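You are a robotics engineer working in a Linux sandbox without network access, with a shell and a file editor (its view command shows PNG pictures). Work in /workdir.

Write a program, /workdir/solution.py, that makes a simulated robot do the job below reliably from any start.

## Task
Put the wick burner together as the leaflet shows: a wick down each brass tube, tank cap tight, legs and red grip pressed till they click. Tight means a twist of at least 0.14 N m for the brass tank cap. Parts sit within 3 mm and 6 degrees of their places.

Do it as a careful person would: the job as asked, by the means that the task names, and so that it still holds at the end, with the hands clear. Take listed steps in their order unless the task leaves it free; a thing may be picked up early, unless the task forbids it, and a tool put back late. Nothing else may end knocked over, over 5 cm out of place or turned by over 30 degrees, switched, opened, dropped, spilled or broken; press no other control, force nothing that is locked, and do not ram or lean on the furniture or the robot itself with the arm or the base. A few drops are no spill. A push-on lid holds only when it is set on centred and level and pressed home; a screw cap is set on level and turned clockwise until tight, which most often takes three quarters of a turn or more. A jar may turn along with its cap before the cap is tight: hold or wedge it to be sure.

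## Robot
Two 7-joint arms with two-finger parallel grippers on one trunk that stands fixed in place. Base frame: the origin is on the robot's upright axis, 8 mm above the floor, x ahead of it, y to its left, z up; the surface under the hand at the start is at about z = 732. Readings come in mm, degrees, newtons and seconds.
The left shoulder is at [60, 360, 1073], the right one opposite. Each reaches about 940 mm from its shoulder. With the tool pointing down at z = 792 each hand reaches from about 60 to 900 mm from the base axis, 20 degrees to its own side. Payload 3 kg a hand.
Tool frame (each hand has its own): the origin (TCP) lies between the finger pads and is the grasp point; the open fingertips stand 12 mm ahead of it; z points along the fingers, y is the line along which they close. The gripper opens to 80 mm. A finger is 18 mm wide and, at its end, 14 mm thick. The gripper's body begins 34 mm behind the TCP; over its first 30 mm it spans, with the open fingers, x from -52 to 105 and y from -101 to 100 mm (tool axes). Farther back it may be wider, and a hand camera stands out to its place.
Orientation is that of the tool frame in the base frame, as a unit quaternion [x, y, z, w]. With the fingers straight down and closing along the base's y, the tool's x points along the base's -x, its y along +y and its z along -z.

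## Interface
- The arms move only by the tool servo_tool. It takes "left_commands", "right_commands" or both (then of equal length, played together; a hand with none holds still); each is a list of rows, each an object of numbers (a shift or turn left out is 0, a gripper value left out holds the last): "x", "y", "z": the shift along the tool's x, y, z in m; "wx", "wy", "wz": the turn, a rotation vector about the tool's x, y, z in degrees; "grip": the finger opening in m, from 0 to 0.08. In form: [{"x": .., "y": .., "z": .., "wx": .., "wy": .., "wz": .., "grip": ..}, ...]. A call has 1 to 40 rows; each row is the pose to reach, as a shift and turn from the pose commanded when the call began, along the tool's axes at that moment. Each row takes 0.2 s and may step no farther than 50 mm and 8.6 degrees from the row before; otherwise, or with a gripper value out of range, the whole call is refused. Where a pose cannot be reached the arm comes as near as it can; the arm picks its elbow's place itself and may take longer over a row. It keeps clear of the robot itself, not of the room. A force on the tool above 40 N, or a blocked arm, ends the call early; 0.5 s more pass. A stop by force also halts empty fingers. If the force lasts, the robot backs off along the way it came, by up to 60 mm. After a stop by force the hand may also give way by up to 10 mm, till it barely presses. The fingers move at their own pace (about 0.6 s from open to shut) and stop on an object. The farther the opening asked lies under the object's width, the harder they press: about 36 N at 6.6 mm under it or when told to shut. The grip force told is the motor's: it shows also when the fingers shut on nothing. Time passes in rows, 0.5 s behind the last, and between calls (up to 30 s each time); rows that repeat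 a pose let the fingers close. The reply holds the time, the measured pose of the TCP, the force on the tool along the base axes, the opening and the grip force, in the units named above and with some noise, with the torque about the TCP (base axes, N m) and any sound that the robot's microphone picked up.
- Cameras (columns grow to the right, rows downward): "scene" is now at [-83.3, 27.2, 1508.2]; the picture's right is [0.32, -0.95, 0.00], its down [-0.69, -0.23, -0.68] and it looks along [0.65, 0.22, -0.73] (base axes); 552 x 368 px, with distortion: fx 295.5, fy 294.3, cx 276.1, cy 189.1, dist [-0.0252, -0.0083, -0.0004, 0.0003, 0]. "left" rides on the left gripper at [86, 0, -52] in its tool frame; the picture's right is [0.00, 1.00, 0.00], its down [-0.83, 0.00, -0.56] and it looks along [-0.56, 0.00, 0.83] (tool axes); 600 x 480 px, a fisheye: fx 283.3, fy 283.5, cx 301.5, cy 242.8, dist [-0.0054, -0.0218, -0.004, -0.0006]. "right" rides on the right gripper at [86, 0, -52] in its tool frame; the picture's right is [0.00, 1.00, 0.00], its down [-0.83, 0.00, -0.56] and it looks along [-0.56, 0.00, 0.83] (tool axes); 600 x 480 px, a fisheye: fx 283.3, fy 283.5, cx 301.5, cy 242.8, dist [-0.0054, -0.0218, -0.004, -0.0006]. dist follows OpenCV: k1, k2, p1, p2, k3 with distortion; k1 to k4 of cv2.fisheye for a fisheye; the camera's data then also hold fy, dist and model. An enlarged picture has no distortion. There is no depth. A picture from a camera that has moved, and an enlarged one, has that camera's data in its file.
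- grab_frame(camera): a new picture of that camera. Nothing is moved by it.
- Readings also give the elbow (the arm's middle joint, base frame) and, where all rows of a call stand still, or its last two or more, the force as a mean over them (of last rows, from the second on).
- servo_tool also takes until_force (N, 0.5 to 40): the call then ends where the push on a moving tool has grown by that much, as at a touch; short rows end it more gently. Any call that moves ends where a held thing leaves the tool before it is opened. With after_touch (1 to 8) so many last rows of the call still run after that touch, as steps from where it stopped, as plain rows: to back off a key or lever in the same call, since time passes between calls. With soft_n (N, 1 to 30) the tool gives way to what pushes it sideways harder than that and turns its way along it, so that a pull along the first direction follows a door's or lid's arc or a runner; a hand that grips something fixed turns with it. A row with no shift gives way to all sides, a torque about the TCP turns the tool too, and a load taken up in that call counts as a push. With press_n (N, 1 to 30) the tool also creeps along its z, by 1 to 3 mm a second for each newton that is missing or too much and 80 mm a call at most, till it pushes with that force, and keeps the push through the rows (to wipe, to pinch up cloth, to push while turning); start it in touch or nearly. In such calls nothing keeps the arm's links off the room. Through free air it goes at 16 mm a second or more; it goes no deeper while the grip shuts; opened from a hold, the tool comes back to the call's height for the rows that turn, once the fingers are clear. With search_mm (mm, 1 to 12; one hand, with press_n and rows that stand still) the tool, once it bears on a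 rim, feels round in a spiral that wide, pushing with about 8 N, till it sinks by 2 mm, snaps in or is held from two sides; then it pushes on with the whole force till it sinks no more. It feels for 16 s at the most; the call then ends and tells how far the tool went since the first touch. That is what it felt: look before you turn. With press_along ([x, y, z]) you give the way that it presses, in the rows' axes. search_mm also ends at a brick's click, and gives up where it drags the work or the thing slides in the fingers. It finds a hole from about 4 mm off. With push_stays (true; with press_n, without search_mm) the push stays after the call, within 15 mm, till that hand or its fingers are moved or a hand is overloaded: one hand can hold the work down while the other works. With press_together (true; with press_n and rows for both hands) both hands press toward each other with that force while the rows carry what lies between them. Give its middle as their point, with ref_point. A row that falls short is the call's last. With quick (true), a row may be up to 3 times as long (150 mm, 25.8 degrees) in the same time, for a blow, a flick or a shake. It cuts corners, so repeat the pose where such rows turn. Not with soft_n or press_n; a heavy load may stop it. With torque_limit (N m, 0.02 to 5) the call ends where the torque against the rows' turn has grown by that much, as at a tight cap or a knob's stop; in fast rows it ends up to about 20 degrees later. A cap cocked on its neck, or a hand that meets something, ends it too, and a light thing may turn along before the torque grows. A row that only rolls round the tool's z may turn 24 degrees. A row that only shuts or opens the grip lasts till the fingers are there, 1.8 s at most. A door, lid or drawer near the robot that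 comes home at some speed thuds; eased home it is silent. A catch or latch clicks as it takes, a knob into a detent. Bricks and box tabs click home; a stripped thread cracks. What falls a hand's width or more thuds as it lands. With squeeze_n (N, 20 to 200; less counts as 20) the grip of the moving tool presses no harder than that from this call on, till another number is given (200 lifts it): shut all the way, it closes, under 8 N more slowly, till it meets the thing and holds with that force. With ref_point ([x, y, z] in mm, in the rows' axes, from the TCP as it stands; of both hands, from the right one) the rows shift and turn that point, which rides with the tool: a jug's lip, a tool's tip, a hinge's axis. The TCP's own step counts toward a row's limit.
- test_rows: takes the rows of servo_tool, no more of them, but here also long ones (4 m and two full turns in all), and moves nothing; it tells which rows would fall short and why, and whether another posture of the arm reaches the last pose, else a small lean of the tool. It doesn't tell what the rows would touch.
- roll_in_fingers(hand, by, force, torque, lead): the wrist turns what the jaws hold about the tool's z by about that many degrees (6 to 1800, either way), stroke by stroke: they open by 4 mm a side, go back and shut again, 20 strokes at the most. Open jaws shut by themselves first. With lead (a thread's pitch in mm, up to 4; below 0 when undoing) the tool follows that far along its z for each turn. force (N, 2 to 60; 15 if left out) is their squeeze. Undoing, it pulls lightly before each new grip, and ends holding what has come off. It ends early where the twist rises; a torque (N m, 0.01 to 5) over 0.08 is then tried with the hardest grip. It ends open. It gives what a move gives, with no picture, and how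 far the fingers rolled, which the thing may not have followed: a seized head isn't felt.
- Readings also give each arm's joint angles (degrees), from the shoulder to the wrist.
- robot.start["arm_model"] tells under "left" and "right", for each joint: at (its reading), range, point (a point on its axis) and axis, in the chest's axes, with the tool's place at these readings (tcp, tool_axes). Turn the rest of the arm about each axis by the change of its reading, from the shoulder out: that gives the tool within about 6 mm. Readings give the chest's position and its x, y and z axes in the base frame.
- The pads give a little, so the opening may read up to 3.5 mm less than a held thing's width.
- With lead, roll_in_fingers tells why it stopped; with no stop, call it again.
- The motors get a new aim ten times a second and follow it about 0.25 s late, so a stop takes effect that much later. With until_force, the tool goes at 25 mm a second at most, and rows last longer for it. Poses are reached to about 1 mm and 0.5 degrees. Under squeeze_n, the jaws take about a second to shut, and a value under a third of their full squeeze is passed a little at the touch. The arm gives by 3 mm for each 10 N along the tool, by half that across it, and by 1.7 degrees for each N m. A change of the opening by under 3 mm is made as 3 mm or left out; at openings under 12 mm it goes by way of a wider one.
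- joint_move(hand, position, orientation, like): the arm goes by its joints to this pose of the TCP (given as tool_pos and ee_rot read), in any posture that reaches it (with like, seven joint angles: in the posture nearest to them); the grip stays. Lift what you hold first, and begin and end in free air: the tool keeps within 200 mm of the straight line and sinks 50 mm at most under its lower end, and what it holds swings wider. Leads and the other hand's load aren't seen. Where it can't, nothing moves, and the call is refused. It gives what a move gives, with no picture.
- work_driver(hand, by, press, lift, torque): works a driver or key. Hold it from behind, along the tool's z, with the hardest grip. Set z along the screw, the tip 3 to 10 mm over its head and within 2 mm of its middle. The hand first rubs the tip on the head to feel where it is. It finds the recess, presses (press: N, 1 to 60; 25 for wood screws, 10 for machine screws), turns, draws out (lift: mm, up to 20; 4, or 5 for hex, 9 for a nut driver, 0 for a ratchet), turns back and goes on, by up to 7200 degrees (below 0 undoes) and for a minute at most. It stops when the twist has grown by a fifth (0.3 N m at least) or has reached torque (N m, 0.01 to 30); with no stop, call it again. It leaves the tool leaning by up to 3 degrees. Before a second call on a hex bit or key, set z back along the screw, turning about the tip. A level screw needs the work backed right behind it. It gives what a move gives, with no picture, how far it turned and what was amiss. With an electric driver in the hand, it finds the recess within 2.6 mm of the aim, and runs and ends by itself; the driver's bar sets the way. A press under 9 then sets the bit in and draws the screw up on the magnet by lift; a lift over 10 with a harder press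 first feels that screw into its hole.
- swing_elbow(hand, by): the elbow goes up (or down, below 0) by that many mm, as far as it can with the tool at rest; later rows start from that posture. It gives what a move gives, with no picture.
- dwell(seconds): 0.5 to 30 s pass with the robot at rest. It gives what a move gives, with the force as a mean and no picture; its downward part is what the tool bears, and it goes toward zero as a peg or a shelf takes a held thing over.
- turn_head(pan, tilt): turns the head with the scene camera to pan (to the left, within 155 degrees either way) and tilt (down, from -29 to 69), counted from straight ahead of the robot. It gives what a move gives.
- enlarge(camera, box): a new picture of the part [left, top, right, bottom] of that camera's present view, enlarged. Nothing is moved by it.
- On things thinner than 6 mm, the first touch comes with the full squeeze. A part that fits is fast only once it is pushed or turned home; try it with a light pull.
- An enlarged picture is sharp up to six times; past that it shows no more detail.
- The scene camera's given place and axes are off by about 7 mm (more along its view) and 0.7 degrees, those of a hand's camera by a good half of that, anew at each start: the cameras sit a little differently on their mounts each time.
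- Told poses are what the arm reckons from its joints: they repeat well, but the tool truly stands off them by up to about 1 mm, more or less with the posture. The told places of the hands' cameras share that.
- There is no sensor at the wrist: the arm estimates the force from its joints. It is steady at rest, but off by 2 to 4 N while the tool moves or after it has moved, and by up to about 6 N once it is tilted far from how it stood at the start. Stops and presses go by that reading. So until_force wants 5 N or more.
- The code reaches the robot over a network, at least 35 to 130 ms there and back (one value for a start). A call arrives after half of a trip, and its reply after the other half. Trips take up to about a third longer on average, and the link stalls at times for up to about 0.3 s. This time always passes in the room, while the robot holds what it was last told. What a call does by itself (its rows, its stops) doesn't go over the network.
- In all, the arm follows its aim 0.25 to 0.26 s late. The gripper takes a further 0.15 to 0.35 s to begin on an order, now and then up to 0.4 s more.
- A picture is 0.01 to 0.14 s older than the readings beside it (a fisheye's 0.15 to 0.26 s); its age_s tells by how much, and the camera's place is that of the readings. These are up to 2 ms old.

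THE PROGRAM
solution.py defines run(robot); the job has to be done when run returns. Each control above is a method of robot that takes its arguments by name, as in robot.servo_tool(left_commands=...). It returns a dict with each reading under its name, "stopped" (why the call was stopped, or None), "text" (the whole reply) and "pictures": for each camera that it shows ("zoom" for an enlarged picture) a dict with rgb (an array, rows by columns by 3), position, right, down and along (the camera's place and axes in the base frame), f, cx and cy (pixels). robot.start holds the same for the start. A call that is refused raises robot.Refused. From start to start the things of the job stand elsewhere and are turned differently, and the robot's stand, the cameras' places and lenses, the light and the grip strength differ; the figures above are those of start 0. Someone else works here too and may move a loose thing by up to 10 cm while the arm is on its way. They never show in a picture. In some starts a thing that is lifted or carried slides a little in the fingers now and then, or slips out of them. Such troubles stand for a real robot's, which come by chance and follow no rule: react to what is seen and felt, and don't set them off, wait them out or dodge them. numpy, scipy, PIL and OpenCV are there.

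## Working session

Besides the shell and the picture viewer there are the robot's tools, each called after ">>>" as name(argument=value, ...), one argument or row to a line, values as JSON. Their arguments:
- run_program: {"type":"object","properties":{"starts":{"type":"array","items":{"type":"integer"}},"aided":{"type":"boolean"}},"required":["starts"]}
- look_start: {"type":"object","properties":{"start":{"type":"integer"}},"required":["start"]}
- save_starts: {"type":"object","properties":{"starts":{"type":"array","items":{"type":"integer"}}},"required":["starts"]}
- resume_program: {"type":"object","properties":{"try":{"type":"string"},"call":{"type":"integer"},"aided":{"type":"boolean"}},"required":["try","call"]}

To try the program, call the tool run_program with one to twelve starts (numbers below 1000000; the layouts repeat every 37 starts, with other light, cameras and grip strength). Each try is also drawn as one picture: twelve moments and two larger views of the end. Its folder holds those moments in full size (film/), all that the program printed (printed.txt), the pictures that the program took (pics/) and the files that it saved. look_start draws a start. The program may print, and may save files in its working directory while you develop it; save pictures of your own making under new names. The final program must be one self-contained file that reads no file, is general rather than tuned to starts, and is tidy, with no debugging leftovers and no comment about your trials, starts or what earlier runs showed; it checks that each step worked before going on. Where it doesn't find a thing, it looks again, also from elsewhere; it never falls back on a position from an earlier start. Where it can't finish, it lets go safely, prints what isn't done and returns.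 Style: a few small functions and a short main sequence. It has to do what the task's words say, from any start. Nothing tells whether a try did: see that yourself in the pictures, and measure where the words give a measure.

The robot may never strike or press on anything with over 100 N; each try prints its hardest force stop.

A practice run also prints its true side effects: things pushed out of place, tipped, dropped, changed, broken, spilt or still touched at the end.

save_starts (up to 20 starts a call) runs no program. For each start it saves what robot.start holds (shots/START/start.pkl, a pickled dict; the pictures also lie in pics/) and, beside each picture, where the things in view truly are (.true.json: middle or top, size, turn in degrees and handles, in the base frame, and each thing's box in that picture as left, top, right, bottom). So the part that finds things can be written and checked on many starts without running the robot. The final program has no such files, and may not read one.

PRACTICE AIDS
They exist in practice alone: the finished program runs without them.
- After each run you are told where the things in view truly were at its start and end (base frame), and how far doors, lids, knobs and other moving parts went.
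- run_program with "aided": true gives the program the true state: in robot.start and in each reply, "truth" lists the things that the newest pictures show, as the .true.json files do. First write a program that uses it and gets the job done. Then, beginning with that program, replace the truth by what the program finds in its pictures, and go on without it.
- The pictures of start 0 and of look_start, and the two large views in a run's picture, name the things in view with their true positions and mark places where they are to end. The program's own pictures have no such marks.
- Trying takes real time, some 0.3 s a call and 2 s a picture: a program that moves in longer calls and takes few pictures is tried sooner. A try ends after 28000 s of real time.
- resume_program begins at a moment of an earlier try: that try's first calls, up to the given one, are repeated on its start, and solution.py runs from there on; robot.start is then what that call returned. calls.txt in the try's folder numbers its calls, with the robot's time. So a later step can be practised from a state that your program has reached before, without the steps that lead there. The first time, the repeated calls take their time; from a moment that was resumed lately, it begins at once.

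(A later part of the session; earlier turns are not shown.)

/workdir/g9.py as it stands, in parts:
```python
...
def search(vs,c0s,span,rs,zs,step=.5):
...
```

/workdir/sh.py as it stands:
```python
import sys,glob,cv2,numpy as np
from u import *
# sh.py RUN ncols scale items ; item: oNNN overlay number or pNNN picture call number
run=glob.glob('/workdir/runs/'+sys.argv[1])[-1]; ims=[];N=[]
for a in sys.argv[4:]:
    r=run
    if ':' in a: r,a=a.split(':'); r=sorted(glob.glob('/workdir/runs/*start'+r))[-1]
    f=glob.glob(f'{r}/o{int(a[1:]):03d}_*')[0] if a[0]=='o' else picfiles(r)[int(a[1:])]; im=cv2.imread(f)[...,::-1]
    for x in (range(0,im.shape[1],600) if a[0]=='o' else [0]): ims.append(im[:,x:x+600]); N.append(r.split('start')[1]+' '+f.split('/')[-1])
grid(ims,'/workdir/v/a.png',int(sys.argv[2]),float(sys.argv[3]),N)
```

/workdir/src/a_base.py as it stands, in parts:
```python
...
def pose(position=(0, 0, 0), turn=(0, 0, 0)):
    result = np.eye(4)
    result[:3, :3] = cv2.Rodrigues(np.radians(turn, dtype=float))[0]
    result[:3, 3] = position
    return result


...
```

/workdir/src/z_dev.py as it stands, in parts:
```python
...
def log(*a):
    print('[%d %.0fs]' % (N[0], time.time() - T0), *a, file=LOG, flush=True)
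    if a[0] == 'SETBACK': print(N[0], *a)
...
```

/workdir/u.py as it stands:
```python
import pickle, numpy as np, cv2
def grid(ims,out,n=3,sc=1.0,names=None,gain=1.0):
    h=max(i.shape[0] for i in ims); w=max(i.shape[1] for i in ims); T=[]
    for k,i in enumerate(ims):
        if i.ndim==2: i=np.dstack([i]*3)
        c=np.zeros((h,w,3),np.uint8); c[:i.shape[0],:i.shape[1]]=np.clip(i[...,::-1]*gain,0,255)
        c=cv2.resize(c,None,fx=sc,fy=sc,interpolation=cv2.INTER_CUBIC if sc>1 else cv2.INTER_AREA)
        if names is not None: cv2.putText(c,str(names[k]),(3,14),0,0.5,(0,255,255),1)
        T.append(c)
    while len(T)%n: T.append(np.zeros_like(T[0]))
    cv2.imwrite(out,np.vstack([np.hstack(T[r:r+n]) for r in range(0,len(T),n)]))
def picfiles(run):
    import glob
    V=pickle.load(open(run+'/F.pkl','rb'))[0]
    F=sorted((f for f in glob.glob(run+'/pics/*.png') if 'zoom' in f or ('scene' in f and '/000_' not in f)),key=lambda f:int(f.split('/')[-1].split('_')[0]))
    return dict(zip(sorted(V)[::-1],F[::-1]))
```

```bash
cd /workdir; grep -vE "until_force': 10|survey" runs/014_start7/log.txt | sed -E "s/stopped in row ([0-9]+) \(.*hand\): /row\1 /; s/the force on the tool changed by as much as was asked/FORCE/; s/; the commanded pose is now the measured one//; s/ +/ /g" | cut -c1-200 | sed -n '8,135p'
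```

```text
[40 133s] inspect red grip [(0.8, 557.3, -166.4, 758.6, 0)]
[40 133s] o005_inspect r10 ['0.85', '0.75'] [ 557.29 -166.44 758.6 ] lean 0.0 
[40 136s] plan wick cost 2.3 hop 0.8+1.5 left (0, 8) 
[42 139s] test_rows left hand would fall short: row 6 (row 6: the arm would meet the other arm; short by 86.0 mm and 0.0 degrees; another posture of the arm reaches the last pose)
[42 139s] plan wick cost 2.4 hop 0.8+1.5 left (0, 8) 
[44 140s] test_rows left hand would fall short: row 6 (row 6: the arm would meet the other arm; short by 86.0 mm and 0.0 degrees; another posture of the arm reaches the last pose)
[44 140s] plan wick cost 2.4 hop 0.8+1.6 left (0, 8) 
[46 141s] test_rows left hand would fall short: row 6 (row 6: the arm would meet the other arm; short by 86.0 mm and 0.0 degrees; another posture of the arm reaches the last pose)
[46 141s] plan wick cost 2.4 hop 0.8+1.6 left (0, 8) 
[48 142s] test_rows left hand would fall short: row 6 (row 6: the arm would meet the other arm; short by 86.0 mm and 0.0 degrees; another posture of the arm reaches the last pose)
[48 142s] plan wick cost 2.5 hop 0.8+1.7 left (0, 8) 
[50 143s] test_rows left hand would fall short: row 6 (row 6: the arm would meet the other arm; short by 86.0 mm and 0.0 degrees; another posture of the arm reaches the last pose)
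[50 144s] plan wick cost 2.6 hop 1.1+1.5 left (-10, 8) 
[55 149s] o006_measure r8 ['0.76'] [602.13 432.73 756.45] lean 0.6 d [ 0.11 0.34 -1.96] rot [ 0.16 -0.54 -0.34]
[57 153s] o007_measure r8 ['0.71', '0.78'] [602.99 432.65 753.62] lean 0.2 d [ 0.87 -0.08 -2.83] rot [-0.37 0.52 -0.34]
[59 156s] l t126 {'until_force': 7} [602.1, 432.7, 797.8] F [2.3, 0.2, -0.6] op 21.1 
[60 157s] l t128 {'squeeze_n': 200} [602.1, 432.7, 797.8] F [2.2, 0.1, -0.5] op 7.4 [-6.2, 26.6, -1.2, 133.4, 0.9, 10.1, 2.8]
[63 163s] o008_hold-slid r3 ['0.84'] [657.07 -46.19 933.71] lean 1.9 d [-1.24 1.08 2.22] rot [-1.29 -1.21 0.03]
[64 164s] o009_measure r122 ['0.69'] [645.2 -4.87 744.84] lean 0.0 d [-0.49 1.32 -1.14] rot [0. 0. 0.4]
[66 170s] o010_hold-slid r3 ['0.92'] [656.97 -43.21 839.98] lean 2.8 d [-2.43 2.49 2.89] rot [2.42 2.12 0.09]
[66 171s] o011_measure r122 ['0.69', '0.74'] [645.07 -5.17 745.14] lean 0.0 d [-0.14 -0.3 0.29] rot [ 0. 0. -0.05]
[68 175s] l t141 {'until_force': 7} [661.3, -48.2, 867.7] F [2.7, -0.2, 0.0] op 7.4 {'stopped': "row5 FORCE; the commanded pose now lies on the row's line, as far along as the tool got"}
[68 175s] height 35.3 lateral [-0.52 -0.15]
[70 177s] o012_hold r3 ['0.94'] [659.24 -46.09 837. ] lean 0.1 d [-0.01 -0.08 0.02] rot [-0.09 0.02 0.03]
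[70 179s] o013_measure r122 ['0.69', '0.74'] [644.95 -5.11 745.24] lean 0.0 d [-0.11 0.06 0.1 ] rot [0. 0. 0.14]
[72 182s] l t146 {'until_force': 7} [661.9, -47.0, 867.5] F [1.5, -0.7, 2.1] op 7.4 {'stopped': "row4 FORCE; the commanded pose now lies on the row's line, as far along as the tool got"}
[72 182s] height 35.1 lateral [0.08 0.87]
[73 191s] l t153 {'press_n': 8, 'search_mm': 4} [658.9, -46.6, 844.0] F [2.1, 0.8, 1.3] op 7.4 {'stopped': 'row15 it sank and bears again, or is held from two sides', 'the left tool went since the fir
[73 191s] height after search 11.5 lateral [-2.96 1.13]
[78 198s] o014_measure r122 ['0.73', '0.62'] [645.01 -6.01 746.23] lean 0.0 d [ 0.06 -0.9 0.99] rot [ 0. 0. -0.17]
[78 198s] o015_measure r3 ['0.83', '0.69'] [658.38 -47.23 796.01] lean 2.0 d [-0.84 -0.63 1.78] rot [-1.85 -0.83 -0.42]
[78 198s] CONFIRM wick [-1.2 0.18 1.76] 2.0
[78 198s] DONE wick 0
[78 198s] plan red grip cost 3.5 hop 2.6+0.9 left (0, 8) 
[82 201s] o016_measure r10 ['0.82'] [ 558.33 -165.41 755.52] lean 0.0 d [ 1.04 1.03 -3.08] rot [0. 0. 1.3]
[84 205s] o017_measure r10 ['0.44', '0.80'] [ 557.86 -166.1 754.24] lean 0.0 d [-0.46 -0.69 -1.29] rot [ 0. 0. -0.08]
[86 208s] l t170 {'until_force': 7} [557.7, -166.5, 775.7] F [2.9, -0.8, 1.7] op 34.6 
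[87 210s] l t172 {'squeeze_n': 200} [557.8, -166.4, 775.9] F [3.0, -0.7, 2.4] op 19.5 [34.2, 55.5, 16.0, 79.9, -18.3, 47.1, -3.9]
[90 214s] o018_hold r10 ['0.78'] [544.78 -0.88 931.41] lean 0.6 d [ 0.26 -0.41 0.23] rot [-0.22 0.55 0.29]
[91 216s] o019_measure r122 ['0.72'] [645.75 -5.13 744.78] lean 0.0 d [ 0.74 0.89 -1.45] rot [ 0. 0. -0.11]
[93 223s] o020_hold r10 ['0.74'] [544.94 0.85 822.76] lean 0.2 d [ 0.01 -0.09 -0.04] rot [ 0.1 -0.08 -0.49]
[93 224s] o021_measure r122 ['0.65', '0.72'] [645.7 -5.03 745.32] lean 0.0 d [-0.05 0.09 0.54] rot [ 0. 0. -0.01]
[95 230s] l t186 {'until_force': 7} [545.1, 0.6, 821.4] F [1.7, -1.5, 2.9] op 19.5 {'stopped': "row11 FORCE; the commanded pose now lies on the row's line, as far along as the tool got"}
[95 230s] height 0.6 lateral [ 0.47 -0.56]
[96 237s] l t190 {'press_n': 28} [546.4, 0.2, 818.1] F [-4.8, 4.0, 26.8] op 19.5 {'heard': 'snap'}
[101 245s] o022_measure r122 ['0.71', '0.64'] [646.1 -4.67 745.16] lean 0.0 d [ 0.4 0.36 -0.15] rot [0. 0. 0.]
[101 245s] o023_measure r10 ['0.79', '0.78'] [546.04 1.11 799.24] lean 0.6 d [ 0.77 -0.07 0.07] rot [-0.27 -0.51 0.31]
[101 245s] CONFIRM red grip [ 0.67 -0.01 0.07] 0.6
[101 245s] DONE red grip 0
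[101 246s] plan tank cap cost 16.8 hop 8.5+8.4 right (-30, 8) 
[107 254s] o024_measure r16 ['0.90'] [ 610.32 -171.06 754.86] lean 0.0 d [ 0.16 0.25 -2.54] rot [0. 0. 0.76]
[109 259s] o025_measure r16 ['0.85', '0.84'] [ 610.07 -171.02 755.29] lean 0.0 d [-0.25 0.04 0.42] rot [0. 0. 0.88]
[111 262s] r t215 {'until_force': 7} [606.1, -172.9, 772.8] F [-3.0, 0.3, 2.3] op 45.1 
[112 265s] r t217 {'squeeze_n': 200} [606.1, -172.9, 772.8] F [-2.9, 0.3, 2.3] op 30.1 [-2.5, 41.4, 28.5, 130.2, 38.5, -23.9, -48.0]
[115 273s] o026_hold r16 ['0.87'] [691.38 -95.39 930.54] lean 0.1 d [-0.88 0.83 -0.2 ] rot [-0.15 -0.06 1.11]
[116 275s] o027_measure r122 ['0.62'] [644.79 -5.3 745.19] lean 0.0 d [-1.32 -0.63 0.03] rot [ 0. 0. -0.55]
[118 283s] o028_hold r16 ['0.79'] [689.46 -95.91 817.26] lean 0.6 d [0.07 0.25 0.08] rot [ 0.46 0.32 -0.15]
[118 285s] o029_measure r122 ['0.54', '0.57'] [645.63 -5.83 746.72] lean 0.0 d [ 0.84 -0.53 1.54] rot [0. 0. 0.08]
[120 291s] r t233 {'until_force': 7} [694.4, -100.3, 819.5] F [-3.7, -0.4, 7.6] op 29.4 
[120 291s] height 7.1 lateral [0.29 0.24]
[124 297s] o030_measure r122 ['0.66'] [644.31 -4.7 745.44] lean 0.0 d [-1.32 1.12 -1.29] rot [ 0. 0. -0.11]
[126 309s] r t251 {'hand': 'right', 'by': 60, 'force': 20, 'torque': 0.25, 'lead': 3} [689.9, -94.2, 813.0] F [-2.0, 1.3, 0.5] op 47.7 {'fingers rolled': '60.0', 'strokes': '1'}
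[128 318s] r t260 {'hand': 'right', 'by': 60, 'force': 20, 'torque': 0.25, 'lead': 3} [689.2, -95.4, 812.5] F [-1.1, -0.6, -0.2] op 47.7 {'fingers rolled': '60.0', 'strokes': '1'}
[130 326s] r t269 {'hand': 'right', 'by': 60, 'force': 20, 'torque': 0.25, 'lead': 3} [689.7, -95.1, 813.7] F [-1.8, -0.4, -0.6] op 47.7 {'fingers rolled': '60.0', 'strokes': '1'}
[132 335s] r t279 {'hand': 'right', 'by': 60, 'force': 20, 'torque': 0.25, 'lead': 3} [689.0, -95.0, 812.3] F [-0.2, 0.2, -0.3] op 47.4 {'fingers rolled': '60.0', 'strokes': '1'}
[134 344s] r t288 {'hand': 'right', 'by': 60, 'force': 20, 'torque': 0.25, 'lead': 3} [689.1, -95.6, 813.6] F [-1.7, 1.6, 0.1] op 47.7 {'fingers rolled': '60.0', 'strokes': '1'}
[136 354s] r t297 {'hand': 'right', 'by': 60, 'force': 20, 'torque': 0.25, 'lead': 3} [689.0, -95.8, 812.8] F [-1.2, 1.0, 0.7] op 47.7 {'fingers rolled': '60.0', 'strokes': '1'}
[139 358s] o031_measure r122 ['0.70'] [644.82 -5.92 745.34] lean 0.0 d [ 0.51 -1.22 -0.09] rot [ 0. 0. -0.42]
[141 370s] r t314 {'hand': 'right', 'by': 60, 'force': 20, 'torque': 0.25, 'lead': 3} [688.6, -96.7, 813.4] F [-0.7, 0.7, 1.4] op 47.4 {'fingers rolled': '60.0', 'strokes': '1'}
[143 380s] r t324 {'hand': 'right', 'by': 60, 'force': 20, 'torque': 0.25, 'lead': 3} [688.2, -97.4, 812.2] F [-1.4, -0.3, 2.5] op 47.4 {'fingers rolled': '60.0', 'strokes': '1'}
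[145 391s] r t333 {'hand': 'right', 'by': 60, 'force': 20, 'torque': 0.25, 'lead': 3} [689.0, -96.5, 813.5] F [-1.9, 0.9, 0.9] op 47.4 {'fingers rolled': '60.0', 'strokes': '1'}
[147 401s] r t342 {'hand': 'right', 'by': 60, 'force': 20, 'torque': 0.25, 'lead': 3} [688.5, -96.9, 812.4] F [-2.1, 0.3, 0.0] op 47.4 {'fingers rolled': '60.0', 'strokes': '1'}
[149 411s] r t351 {'hand': 'right', 'by': 60, 'force': 20, 'torque': 0.25, 'lead': 3} [688.6, -96.5, 813.1] F [-0.8, -0.7, 0.1] op 47.4 {'fingers rolled': '60.0', 'strokes': '1'}
[151 423s] r t360 {'hand': 'right', 'by': 60, 'force': 20, 'torque': 0.25, 'lead': 3} [688.3, -97.4, 813.0] F [-1.2, -1.0, -0.7] op 47.4 {'fingers rolled': '60.0', 'strokes': '1'}
[154 427s] o032_measure r122 ['0.69'] [644.49 -6.7 745.67] lean 0.0 d [-0.33 -0.78 0.33] rot [ 0. 0. -0.3]
[156 440s] r t377 {'hand': 'right', 'by': 60, 'force': 20, 'torque': 0.25, 'lead': 3} [687.9, -97.2, 812.7] F [-2.3, -1.1, -0.1] op 47.4 {'fingers rolled': '60.0', 'strokes': '1'}
[158 451s] r t387 {'hand': 'right', 'by': 60, 'force': 20, 'torque': 0.25, 'lead': 3} [687.1, -98.7, 813.0] F [-2.5, -1.8, 0.3] op 47.4 {'fingers rolled': '60.0', 'strokes': '1'}
[160 461s] r t396 {'hand': 'right', 'by': 60, 'force': 20, 'torque': 0.25, 'lead': 3} [687.5, -98.3, 813.6] F [-1.7, 0.3, 0.1] op 46.7 {'fingers rolled': '60.0', 'strokes': '1'}
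[162 476s] r t412 {'hand': 'right', 'by': 60, 'force': 20, 'torque': 0.25, 'lead': 3} [688.2, -98.0, 813.8] F [-2.6, 0.1, 0.4] op 45.8 {'stopped': 'the twist at the wrist rose to the torque asked for'
[165 478s] o033_measure r122 ['0.66'] [644.4 -7.2 745.37] lean 0.0 d [-0.09 -0.49 -0.3 ] rot [ 0. 0. -0.31]
[167 504s] r t438 {'hand': 'right', 'by': 60, 'force': 20, 'torque': 0.25, 'lead': 3} [687.6, -97.5, 813.8] F [-1.8, 0.6, 1.6] op 47.4 {'fingers rolled': '60.0', 'strokes': '2'}
[169 520s] r t454 {'hand': 'right', 'by': 60, 'force': 20, 'torque': 0.25, 'lead': 3} [686.9, -98.8, 813.2] F [-1.6, -0.5, -0.3] op 46.7 {'stopped': 'the twist at the wrist rose to the torque asked fo
[172 523s] o034_measure r122 ['0.67'] [644.04 -7.75 745.26] lean 0.0 d [-0.37 -0.55 -0.11] rot [ 0. 0. -0.33]
[174 542s] r t476 {'hand': 'right', 'by': 60, 'force': 20, 'torque': 0.25, 'lead': 3} [686.7, -99.3, 813.1] F [-2.3, -1.1, 0.9] op 46.7 {'stopped': 'the twist at the wrist rose to the torque asked for
[179 549s] o035_measure r122 ['0.69', '0.63'] [644.83 -8.33 746.52] lean 0.0 d [ 0.79 -0.58 1.25] rot [ 0. 0. -0.08]
[179 549s] o036_measure r16 ['0.84', '0.75'] [686.7 -99.18 795.18] lean 0.1 d [-0.28 0.93 0.67] rot [-0.01 -0.08 0.37]
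[179 549s] CONFIRM tank cap [-0.29 0.93 0.67] 0.1
[179 549s] DONE tank cap 0
[179 549s] plan small sleeve cost 2.9 hop 2.3+0.7 right (0, 8) 
[183 552s] o037_measure r30 ['0.81'] [ 503.19 -338.02 750.97] lean 14.9 d [ 2.75 -0.16 -1.86] rot [ 0.66 -2.05 -4.17]
[185 557s] o038_measure r30 ['0.76', '0.78'] [ 501.83 -338.05 751.39] lean 13.6 d [-1.36 -0.03 0.42] rot [-0.2 1.39 0.65]
[187 559s] r t496 {'until_force': 7} [488.9, -336.8, 805.7] F [-1.9, -0.7, -0.8] op 72.6 
[188 562s] r t498 {'squeeze_n': 200} [488.8, -336.8, 805.7] F [-2.7, 0.3, -1.7] op 58.2 [11.6, 15.7, -12.6, 156.2, -23.5, -5.6, 33.8]
[191 569s] o039_hold r30 ['0.60'] [644.77 -8.61 936.88] lean 0.0 d [ 0.13 0.06 -0.06] rot [-0.07 0.04 0.95]
[192 570s] o040_measure r122 ['0.64'] [644.77 -8.01 744.62] lean 0.0 d [-0.05 0.32 -1.9 ] rot [0. 0. 0.11]
[194 577s] o041_hold r30 ['0.62'] [644.06 -8.02 842.54] lean 0.2 d [ 0.06 -0.04 -0.11] rot [-0.07 0.08 0.84]
[194 578s] o042_measure r122 ['0.61', '0.70'] [644.57 -8.13 745.33] lean 0.0 d [-0.2 -0.12 0.71] rot [0. 0. 0.09]
[196 583s] r t512 {'until_force': 7} [644.3, -7.6, 880.8] F [-2.9, 0.3, 3.5] op 58.2 
[196 583s] height -0.6 lateral [-0.07 0.51]
[201 589s] o043_measure r122 ['0.65', '0.61'] [644.82 -8.12 745.08] lean 0.0 d [ 0.25 0.01 -0.25] rot [0. 0. 0.]
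[201 589s] o044_measure r30 ['0.69', '0.65'] [644.41 -7.67 824.79] lean 0.6 d [-0.41 0.45 -0.29] rot [ 0.54 -0.36 0.11]
[201 589s] CONFIRM small sleeve [-0.61 0.15 -0.29] 0.6
[201 589s] DONE small sleeve 0
[201 589s] plan flame spreader cost 5.4 hop 4.1+1.3 right (-10, 8) 
[205 592s] o045_measure r31 ['0.86'] [ 575.81 -224.55 755.16] lean 0.0 d [ 0.52 1.22 -1.12] rot [0. 0. 0.73]
[207 597s] o046_measure r31 ['0.85', '0.62'] [ 576.08 -224.54 754.47] lean 0.0 d [ 0.27 0. -0.69] rot [0. 0. 0.77]
[209 599s] r t530 {'until_force': 7} [575.3, -225.2, 781.1] F [-0.8, -1.7, 0.6] op 29.1 
[210 602s] r t532 {'squeeze_n': 200} [574.8, -225.2, 781.2] F [-0.6, 0.8, 0.5] op 14.4 [9.5, 27.9, 3.8, 135.4, -6.4, 6.9, 1.2]
[213 606s] o047_hold r31 ['0.59'] [643.68 -8.28 931.36] lean 1.2 d [-0.39 -0.45 0.4 ] rot [-1.02 1.13 -0.78]
[214 608s] o048_measure r122 ['0.57'] [644.87 -7.93 745.14] lean 0.0 d [0.05 0.19 0.06] rot [0. 0. 0.48]
[216 611s] o049_hold r31 ['0.55'] [643.98 -7.97 899.64] lean 0.1 d [-0.13 -0.05 0.12] rot [-0.2 0.04 1.01]
[216 612s] o050_measure r122 ['0.60', '0.63'] [644.78 -8.05 744.99] lean 0.0 d [-0.09 -0.11 -0.15] rot [ 0. 0. -0.47]
[218 617s] r t543 {'until_force': 7} [643.5, -8.1, 908.2] F [-3.7, 0.7, 5.5] op 14.4 
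[218 617s] height 1.0 lateral [0.02 0.8 ]
[223 623s] o051_measure r122 ['0.59', '0.66'] [644.75 -7.72 745.21] lean 0.0 d [-0.02 0.32 0.22] rot [0. 0. 0.03]
[223 623s] o052_measure r31 ['0.73', '0.63'] [642.73 -8.16 883.8 ] lean 1.1 d [-2.02 -0.44 2.59] rot [-0.58 0.89 0.09]
[223 623s] CONFIRM flame spreader [-1.81 -0.3 2.59] 1.1
[223 623s] SETBACK the flame spreader does not sit right
[227 629s] inspect flame spreader [(0.73, 643.3, -7.9, 883.9, 1)]
[227 629s] o053_inspect r31 ['0.74', '0.72'] [643.32 -7.9 883.86] lean 1.1 
[227 629s] plan flame spreader cost 16.3 hop 4.2+12.2 right (0, 8) 
[231 631s] o054_measure r31 ['0.78'] [643.43 -8.14 882.72] lean 1.1 d [ 0.1 -0.24 -1.14] rot [0. 0. 0.76]
[233 633s] o055_measure r31 ['0.73', '0.70'] [643.32 -7.88 882.72] lean 1.1 d [-0.11 0.26 -0. ] rot [-0. -0. 0.77]
[235 636s] r t563 {'until_force': 7} [643.6, -7.7, 909.6] F [-2.6, -1.4, -0.3] op 29.4 
[236 637s] r t565 {'squeeze_n': 200} [643.6, -7.8, 909.5] F [-2.1, -1.8, 0.3] op 14.4 [19.7, 34.4, 13.4, 94.4, -9.1, 53.0, 3.1]
[239 640s] o056_hold r31 ['0.71'] [644.52 -8.2 931.59] lean 0.4 d [-0.05 -0.17 -0.14] rot [ 0.06 -0.47 1.31]
[240 641s] o057_measure r122 ['0.61'] [644.71 -8.19 745.29] lean 0.0 d [-0.05 -0.47 0.08] rot [ 0. 0. -0.05]
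[242 644s] o058_hold r31 ['0.67'] [644.22 -8.12 899.19] lean 0.5 d [ 0.05 0.12 -0.1 ] rot [ 0.44 -0.27 -0.64]
```

```bash
cd /workdir && cat > lg.py <<'EOF'
import sys,re,glob
# lg.py START|RUN from to [regex]
a=sys.argv[1]; run=sorted(glob.glob('/workdir/runs/'+(a if '_' in a else '*start'+a)))[-1]; lo,hi=int(sys.argv[2]),int(sys.argv[3]); pat=sys.argv[4] if len(sys.argv)>4 else '.'
for l in open(run+'/log.txt'):
    m=re.match(r'\[(\d+) \d+s\]',l)
    if not m or not lo<=int(m[1])<=hi or not re.search(pat,l) or ("until_force': 10}" in l and 'stopped' not in l) or ("'strokes': '1'" in l and 'stopped' not in l): continue
    l=m[1]+l[m.end():]
    for x,y in [(r'stopped in row (\d+) \(\w+ hand\): ',r'row\1 '),('the force on the tool changed by as much as was asked','FORCE'),(r'; the commanded pose.*?(one|got)',''),(r"[{}',\"]",''),('until_force: ','uf'),(r'_measure',''),(r'hand: \w+ by.*?lead: 3','roll'),(r'(\d\.\d)\d(?=[^a-z]*(lean|rot|$))',r'\1') ,(r' +',' '),(r'\[ ','['),(r' \]',']')]:
        if 'lean|' in x and ']' in l: i=l.index(']'); l=l[:i]+re.sub(x,y,l[i:])
        else: l=re.sub(x,y,l)
    print(l.rstrip()[:260])
EOF
python3 lg.py 7 244 345; echo; python3 lg.py 21 60 110;  python3 lg.py 21 110 290 'CONFIRM|height|plan|press|roll|slid'
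```

```text
244 r t575 uf7 [645.5 -7.6 909.3] F [-1.7 -0.2 1.1] op 14.4 stopped: row8 FORCE
244 height 1.3 lateral [0.41 0.52]
249 o060 r122 [0.62 0.64] [644.8 -7.5 744.9] lean 0.0 d [-0.0 0.6 -0.0] rot [0. 0. -0.0]
249 o061 r31 [0.76 0.69] [645.6 -7.4 882.0] lean 0.7 d [0.8 0.1 1.0] rot [-0.5 0.4 -0.0]
249 CONFIRM flame spreader [0.91 0.24 1.08] 0.7
249 DONE flame spreader 0
249 plan large sleeve cost 6.3 hop 1.1+5.1 right (0 8)
253 o062 r57 [0.71] [701.4 -222.0 754.7] lean 0.0 d [0.5 -0.4 -0.1] rot [0. 0. 0.6]
255 o063 r57 [0.71 0.51] [701.4 -222.0 754.7] lean 0.0 d [0. -0.0 0.0] rot [0. 0. -0.0]
257 r t592 uf7 [663.6 -180.9 816.2] F [-3.1 0.8 -0.5] op 17.3
258 r t593 squeeze_n: 200 [663.6 -181.0 816.2] F [-2.7 0.9 -0.7] op 3.2 [7.4 35.4 9.4 108.8 -9.3 36.5 -20.0]
261 o064_hold r57 [0.74] [644.6 -7.5 933.0] lean 0.7 d [-0.0 -0.2 0.0] rot [0.2 -0.4 -0.5]
262 o065 r122 [0.64] [644.8 -8.5 745.6] lean 0.0 d [-0.0 -0.9 0.7] rot [0. 0. 0.3]
264 o066_hold r57 [0.66] [643.3 -9.3 842.5] lean 0.5 d [-0.4 -0.5 -0.2] rot [-0.2 0.2 -0.2]
264 o067 r122 [0.47 0.61] [644.7 -8.4 745.1] lean 0.0 d [-0.0 0.1 -0.5] rot [0. 0. -0.1]
266 r t608 uf7 [605.4 31.6 886.1] F [-1.8 -0.4 1.8] op 3.2
266 height -0.5 lateral [0.24 0.27]
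271 o068 r122 [0.58 0.59] [644.9 -8.0 745.5] lean 0.0 d [0.2 0.3 0.4] rot [0. 0. -0.0]
271 o069 r57 [0.69 0.82] [645.3 -7.7 824.3] lean 0.5 d [0.3 0.3 -1.2] rot [0.0 -0.5 0.0]
271 CONFIRM large sleeve [0.09 0.28 -1.22] 0.5
271 DONE large sleeve 0
271 plan jacket cost 2.2 hop 1.1+1.2 right (0 8)
275 o070 r68 [0.80] [715.1 -386.7 754.4] lean 0.0 d [-0.0 0.1 0.4] rot [0. 0. 0.7]
277 o071 r68 [0.78 0.73] [715.1 -386.6 754.5] lean 0.0 d [0.0 0.1 0.1] rot [0. 0. -1.3]
279 r t624 uf7 [697.1 -322.4 838.6] F [-0.9 -1.3 0.4] op 17.3
280 r t626 squeeze_n: 200 [697.0 -322.3 838.7] F [-1.2 -1.3 0.1] op 1.9 [0.0 33.5 3.6 107.3 -3.0 39.1 -11.0]
283 o072_hold r68 [0.80] [643.7 -10.7 932.7] lean 0.3 d [-2.2 -1.5 -0.2] rot [0.3 -0.0 -2.5]
284 o073 r122 [0.66] [644.8 -8.6 745.1] lean 0.0 d [-0.1 -0.5 -0.4] rot [0. 0. 0.0]
286 o074_hold r68 [0.78] [644.3 -9.0 841.5] lean 0.6 d [-0.9 -0.1 0.0] rot [-0.3 0.4 0.0]
286 o075 r122 [0.26 0.61] [644.8 -8.1 746.3] lean 0.0 d [-0.0 0.5 1.2] rot [0. 0. -0.]
288 r t643 uf7 [598.5 39.7 908.5] F [-0.6 1.3 -1.1] op 1.9
288 height -1.7 lateral [0.06 -0.02]
293 o076 r122 [0.59 0.60] [644.9 -7.7 746.6] lean 0.0 d [0.1 0.4 0.2] rot [0. 0. -0.0]
293 o077 r68 [0.73 0.80] [644.4 -8.0 824.9] lean 0.6 d [-0.5 -0.3 -1.6] rot [-0.1 0.5 0.5]
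293 CONFIRM jacket [-0.18 -0.19 -1.67] 0.6
293 DONE jacket 0
293 plan leg cost 6.6 hop 1.8+4.8 right (0 8)
297 o078 r11 [0.75] [529.4 -411.9 761.6] lean 0.1 d [1.1 -0.3 -1.5] rot [-0.1 -0.0 0.4]
299 o079 r11 [0.67 0.74] [529.6 -412.0 760.8] lean 0.0 d [0.2 -0.0 -0.8] rot [0.1 0.0 0.1]
301 r t658 uf7 [530.3 -412.4 878.1] F [-1.1 1.1 1.8] op 27.8
302 r t660 squeeze_n: 200 [530.2 -412.4 878.0] F [-0.1 1.2 2.5] op 13.8 [-3.8 7.1 -2.5 143.0 0.6 29.5 2.7]
305 o080_hold r7 [0.55] [745.7 -14.8 941.5] lean 0.8 d [1.1 1.2 0.6] rot [0.6 -0.4 -0.5]
306 o081 r122 [0.64] [644.2 -8.3 745.0] lean 0.0 d [-0.7 -0.6 -1.5] rot [0. 0. -0.2]
308 o082_hold r7 [0.43] [743.5 -17.4 823.4] lean 0.4 d [-0.3 -0.8 -0.0] rot [-0.5 0.0 0.4]
308 o083 r122 [0.64 0.46] [643.5 -8. 744.4] lean 0.0 d [-0.6 0.3 -0.6] rot [0. 0. 0.2]
310 r t678 uf7 [745.6 -16.0 910.1] F [-2.1 0.2 3.8] op 13.8
310 height 2.2 lateral [1.01 0.97]
311 r t682 press_n: 28 [745.4 -16.1 908.9] F [-8.8 -4.2 26.8] op 13.8 heard: snap
316 o084 r122 [0.62 0.60] [644.4 -8.1 745.6] lean 0.0 d [0.9 -0.1 1.2] rot [0. 0. 0.1]
316 o085 r7 [0.58 0.55] [744.9 -16.6 793.8] lean 0.5 d [-0.2 0.0 1.1] rot [0.3 -0.2 -0.0]
316 CONFIRM leg [-0.56 -0.43 1.17] 0.5
316 DONE leg 2
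316 plan leg cost 3.5 hop 1.8+1.7 right (0 8)
320 o086 r11 [0.75] [557.8 -370.8 763.1] lean 0.3 d [0.7 0.6 0.3] rot [0.1 -0.3 0.1]
322 o087 r11 [0.73 0.73] [557.6 -370.9 763.1] lean 0.4 d [-0.1 -0.1 -0.0] rot [-0. -0.0 0.2]
324 r t699 uf7 [557.8 -371.3 881.5] F [-1.2 -1.4 0.9] op 27.8
325 r t701 squeeze_n: 200 [557.8 -371.3 881.5] F [-1.0 -1.4 1.0] op 13.8 [-1.4 9.9 0.1 138.0 0.2 31.9 -2.0]
328 o088_hold r7 [0.70] [601.8 83.7 956.1] lean 0.5 d [0.5 1.0 -0.2] rot [0.7 -0.3 0.2]
329 o089 r122 [0.63] [644.8 -8.4 744.8] lean 0.0 d [0.3 -0.3 -0.8] rot [0. 0. -0.4]
331 o090_hold r7 [0.45] [602.8 83.5 822.3] lean 0.2 d [0.0 0.4 0.0] rot [0.2 0.0 -0.3]
331 o091 r122 [0.60 0.52] [645.0 -8.5 744.9] lean 0.0 d [0.2 -0.1 0.1] rot [0. 0. 0.1]
333 r t720 uf7 [603.5 84.7 913.6] F [-0.6 -0.5 0.2] op 13.8 stopped: row14 FORCE
333 height 3.1 lateral [0.96 0.55]
334 r t724 press_n: 28 [604.1 85.4 912.3] F [-10.1 -9.2 27.9] op 13.8 heard: snap
339 o092 r122 [0.59 0.62] [645.3 -7.6 745.3] lean 0.0 d [0.2 0.9 0.3] rot [0. 0. -0.3]
339 o093 r7 [0.65 0.64] [603.2 83.6 795.1] lean 0.5 d [-0.1 -0.6 2.8] rot [0.4 -0.0 0.3]
339 CONFIRM leg [-0.2 -1.23 2.85] 0.5
339 SETBACK the leg does not sit right
344 inspect leg [(0.68 603.3 85.7 794.5 0)]
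344 o094_inspect r7 [0.71 0.64] [603.3 85.6 794.5] lean 0.5
344 plan leg cost 7.0 hop 2.0+5.0 left (0 8)

60 test_rows right hand would fall short: row 5 6 (row 5: joint 5 at its end (1 is at the shoulder); short by 21.0 mm and 17.0 degrees; another posture of the arm reaches the last pose)
60 plan red grip cost 23.7 hop 6.7+17.0 right (78 8)
64 o013 r10 [0.74] [552.0 -499.1 743.0] lean 88.9 d [1.7 0.4 -3.0] rot [-1.7 1.4 0.5]
66 o014 r10 [0.31 0.80] [551.2 -501.2 744.8] lean 87.8 d [-0.8 -2.0 1.7] rot [-1.9 0.9 -0.6]
68 r t150 uf7 [536.1 -500.9 753.4] F [0.5 -1.3 -1.4] op 34.0
69 r t152 squeeze_n: 200 [536.1 -501.0 753.4] F [0.6 -1.4 -1.4] op 19.4 [-21.6 30.4 -1.5 137.6 -45.5 1.0 20.1]
72 o015_hold r10 [0.74] [631.1 -301.7 967.1] lean 1.0 d [0.0 -0.1 -0.1] rot [-0.4 -0.5 0.3]
73 o016 r122 [0.66] [732.8 -301.3 737.1] lean 0.0 d [1.2 -1.2 0.2] rot [0. 0. 0.0]
75 o017_hold r10 [0.66] [631.8 -302.8 815.8] lean 0.6 d [-0.2 0.2 0.3] rot [0.5 0.4 0.0]
75 o018 r122 [0.47 0.72] [732.9 -301.6 736.5] lean 0.0 d [0.1 -0.3 -0.5] rot [0. 0. -0.0]
77 r t172 uf7 [625.1 -301.8 806.8] F [2.1 0.2 2.8] op 19.4 stopped: row11 FORCE
77 height 1.1 lateral [0.85 -0.34]
78 r t176 press_n: 28 [626.3 -301.3 795.6] F [-6.1 -1.9 28.8] op 18.2 heard: snap
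83 o019 r122 [0.44 0.26] [733.1 -301.2 735.9] lean 0.0 d [0.2 0.4 -0.5] rot [0. 0. -0.0]
83 o020 r10 [0.79 0.78] [632.3 -301.6 792.1] lean 0.5 d [0.2 0.5 2.1] rot [-0.2 -0.3 -0.4]
83 CONFIRM red grip [0.13 0.62 2.17] 0.5
83 DONE red grip 0
83 plan tank cap cost 9.6 hop 3.4+6.3 right (-20 8)
88 o021 r16 [0.88] [631.3 -495.1 745.6] lean 0.0 d [0.7 -0.0 -1.6] rot [0. 0. -1.1]
90 o022 r16 [0.86 0.84] [631.4 -495.1 745.5] lean 0.0 d [0.1 0.0 -0.1] rot [0. 0. -0.2]
92 r t201 uf7 [628.6 -496.3 765.1] F [0.7 -1.4 -0.1] op 45.0
93 r t203 squeeze_n: 200 [628.7 -496.3 765.1] F [0.7 -1.4 -0.2] op 29.4 [-37.0 38.2 20.8 127.4 -0.6 0.7 -40.1]
96 o023_hold r16 [0.83] [784.5 -388.1 922.2] lean 0.8 d [-0.1 0.3 0.4] rot [-0.1 0.6 0.4]
97 o024 r122 [0.62] [730.3 -300.0 736.0] lean 0.0 d [-2.7 1.1 0.1] rot [0. 0. 0.1]
99 o025_hold r16 [0.87] [781.2 -386.2 807.9] lean 0.6 d [-0.2 0.2 -0.0] rot [0.1 0.2 -1.3]
99 o026 r122 [0.59 0.54] [730.3 -299.9 736.5] lean 0.0 d [-0.0 0.1 0.4] rot [0. 0. 0.0]
101 r t218 uf7 [782.8 -390.1 810.7] F [-0.2 1.6 -0.6] op 29.4 stopped: row8 FORCE
101 height 7.0 lateral [-0.54 -0.16]
105 o027 r122 [0.65] [730.5 -300.7 736.0] lean 0.0 d [0.2 -0.8 -0.5] rot [0. 0. -0.6]
143 r t398 roll [780.1 -390.1 803.7] F [-0.1 -1.7 -0.7] op 45.6 stopped: the twist at the wrist rose to the torque asked for fingers rolled: 2.0 strokes: 2
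148 r t422 roll [779.5 -390.6 804.3] F [0.0 0.7 0.0] op 46.7 stopped: the twist at the wrist rose to the torque asked for fingers rolled: 36.0 strokes: 2
153 CONFIRM tank cap [-0.41 0.91 0.17] 0.8
153 plan small sleeve cost 4.8 hop 3.6+1.2 right (10 8)
170 height -0.7 lateral [0.5 0.04]
175 CONFIRM small sleeve [0.55 0.48 -0.99] 1.1
175 plan flame spreader cost 5.4 hop 4.1+1.3 right (-10 8)
192 height 1.2 lateral [0.18 -0.16]
197 CONFIRM flame spreader [-0.73 -0.28 2.45] 1.9
197 plan large sleeve cost 6.4 hop 1.2+5.2 right (0 8)
214 height -0.5 lateral [0.42 -0.31]
219 CONFIRM large sleeve [0.32 -0.12 -1.27] 0.3
219 plan jacket cost 2.7 hop 1.6+1.1 right (0 8)
236 height -0.5 lateral [0.02 -0.81]
241 CONFIRM jacket [-0.68 0.17 -1.36] 0.9
241 plan leg cost 8.4 hop 2.2+6.1 right (-10 8)
256 o069_hold-slid r7 [0.38] [827.4 -306.8 805.0] lean 4.2 d [-3.0 -3.2 -8.4] rot [-3.0 2.7 -0.1]
258 height -2.5 lateral [-0.4 -0.48]
259 r t599 press_n: 28 [829.6 -306.4 900.9] F [-2.9 1.2 26.8] op 13.9 heard: snap
264 CONFIRM leg [-0.93 -0.87 1.84] 0.3
264 plan leg cost 3.3 hop 2.1+1.2 right (0 8)
279 o077_hold-slid r7 [0.60] [681.7 -215.9 811.2] lean 1.9 d [0.9 -0.4 -1.2] rot [-1.2 -1.5 -0.4]
281 height 3.0 lateral [0.46 -0.5]
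282 r t642 press_n: 28 [683.6 -217.2 902.4] F [-11.7 -1.9 27.8] op 13.9 heard: snap
287 CONFIRM leg [-0.24 -0.3 3.01] 0.1
```

```bash
cd /workdir && python3 lg.py 0 0 60 'inspect|survey.*\(' ; python3 sh.py 014_start7 3 .7 o8 o10 o82 21:o69 21:o77 21:o17 0:o4 o47
```

```text
18 survey pan ring [(0.61 455.0 493.0 736.0 0)]
18 survey wick [(0.68 280.0 536.0 731.0 0) (0.65 305.0 553.0 740.0 0) (0.65 330.0 574.0 732.0 0) (0.63 403.0 629.0 732.0 0) (0.62 379.0 611.0 731.0 0) (0.62 354.0 591.0 740.0 0) (0.6 428.0 648.0 732.0 0)]
23 survey jacket [(0.7 895.0 -9.0 742.0 0)]
23 survey large sleeve [(0.66 794.0 117.0 742.0 0)]
23 survey flame spreader [(0.79 705.0 30.0 741.0 0) (0.42 933.0 249.0 742.0 0)]
23 survey small sleeve [(0.71 754.0 -27.0 741.0 0)]
27 inspect small sleeve [(0.69 754.1 -27.2 740.8 0)]
27 o002_inspect r30 [0.68 0.71] [754.0 -27.1 740.7] lean 0.0
27 survey tank cap [(0.7 694.0 96.0 739.0 11)]
32 inspect tank cap [(0.92 693.5 92.6 740.8 0)]
32 o003_inspect r16 [0.92 0.93] [693.4 92.6 740.8] lean 0.4
32 survey red grip [(0.67 639.0 14.0 733.0 2)]
36 inspect red grip [(0.8 638.1 14.1 731.8 0)]
36 o004_inspect r10 [0.78 0.82] [638.1 14.0 731.7] lean 0.0
36 survey leg [(0.56 836.0 -110.0 749.0 0) (0.55 796.0 -140.0 748.0 0) (0.55 791.0 -90.0 748.0 0)]
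45 survey wick [(0.53 454.0 662.0 733.0 0)]
```

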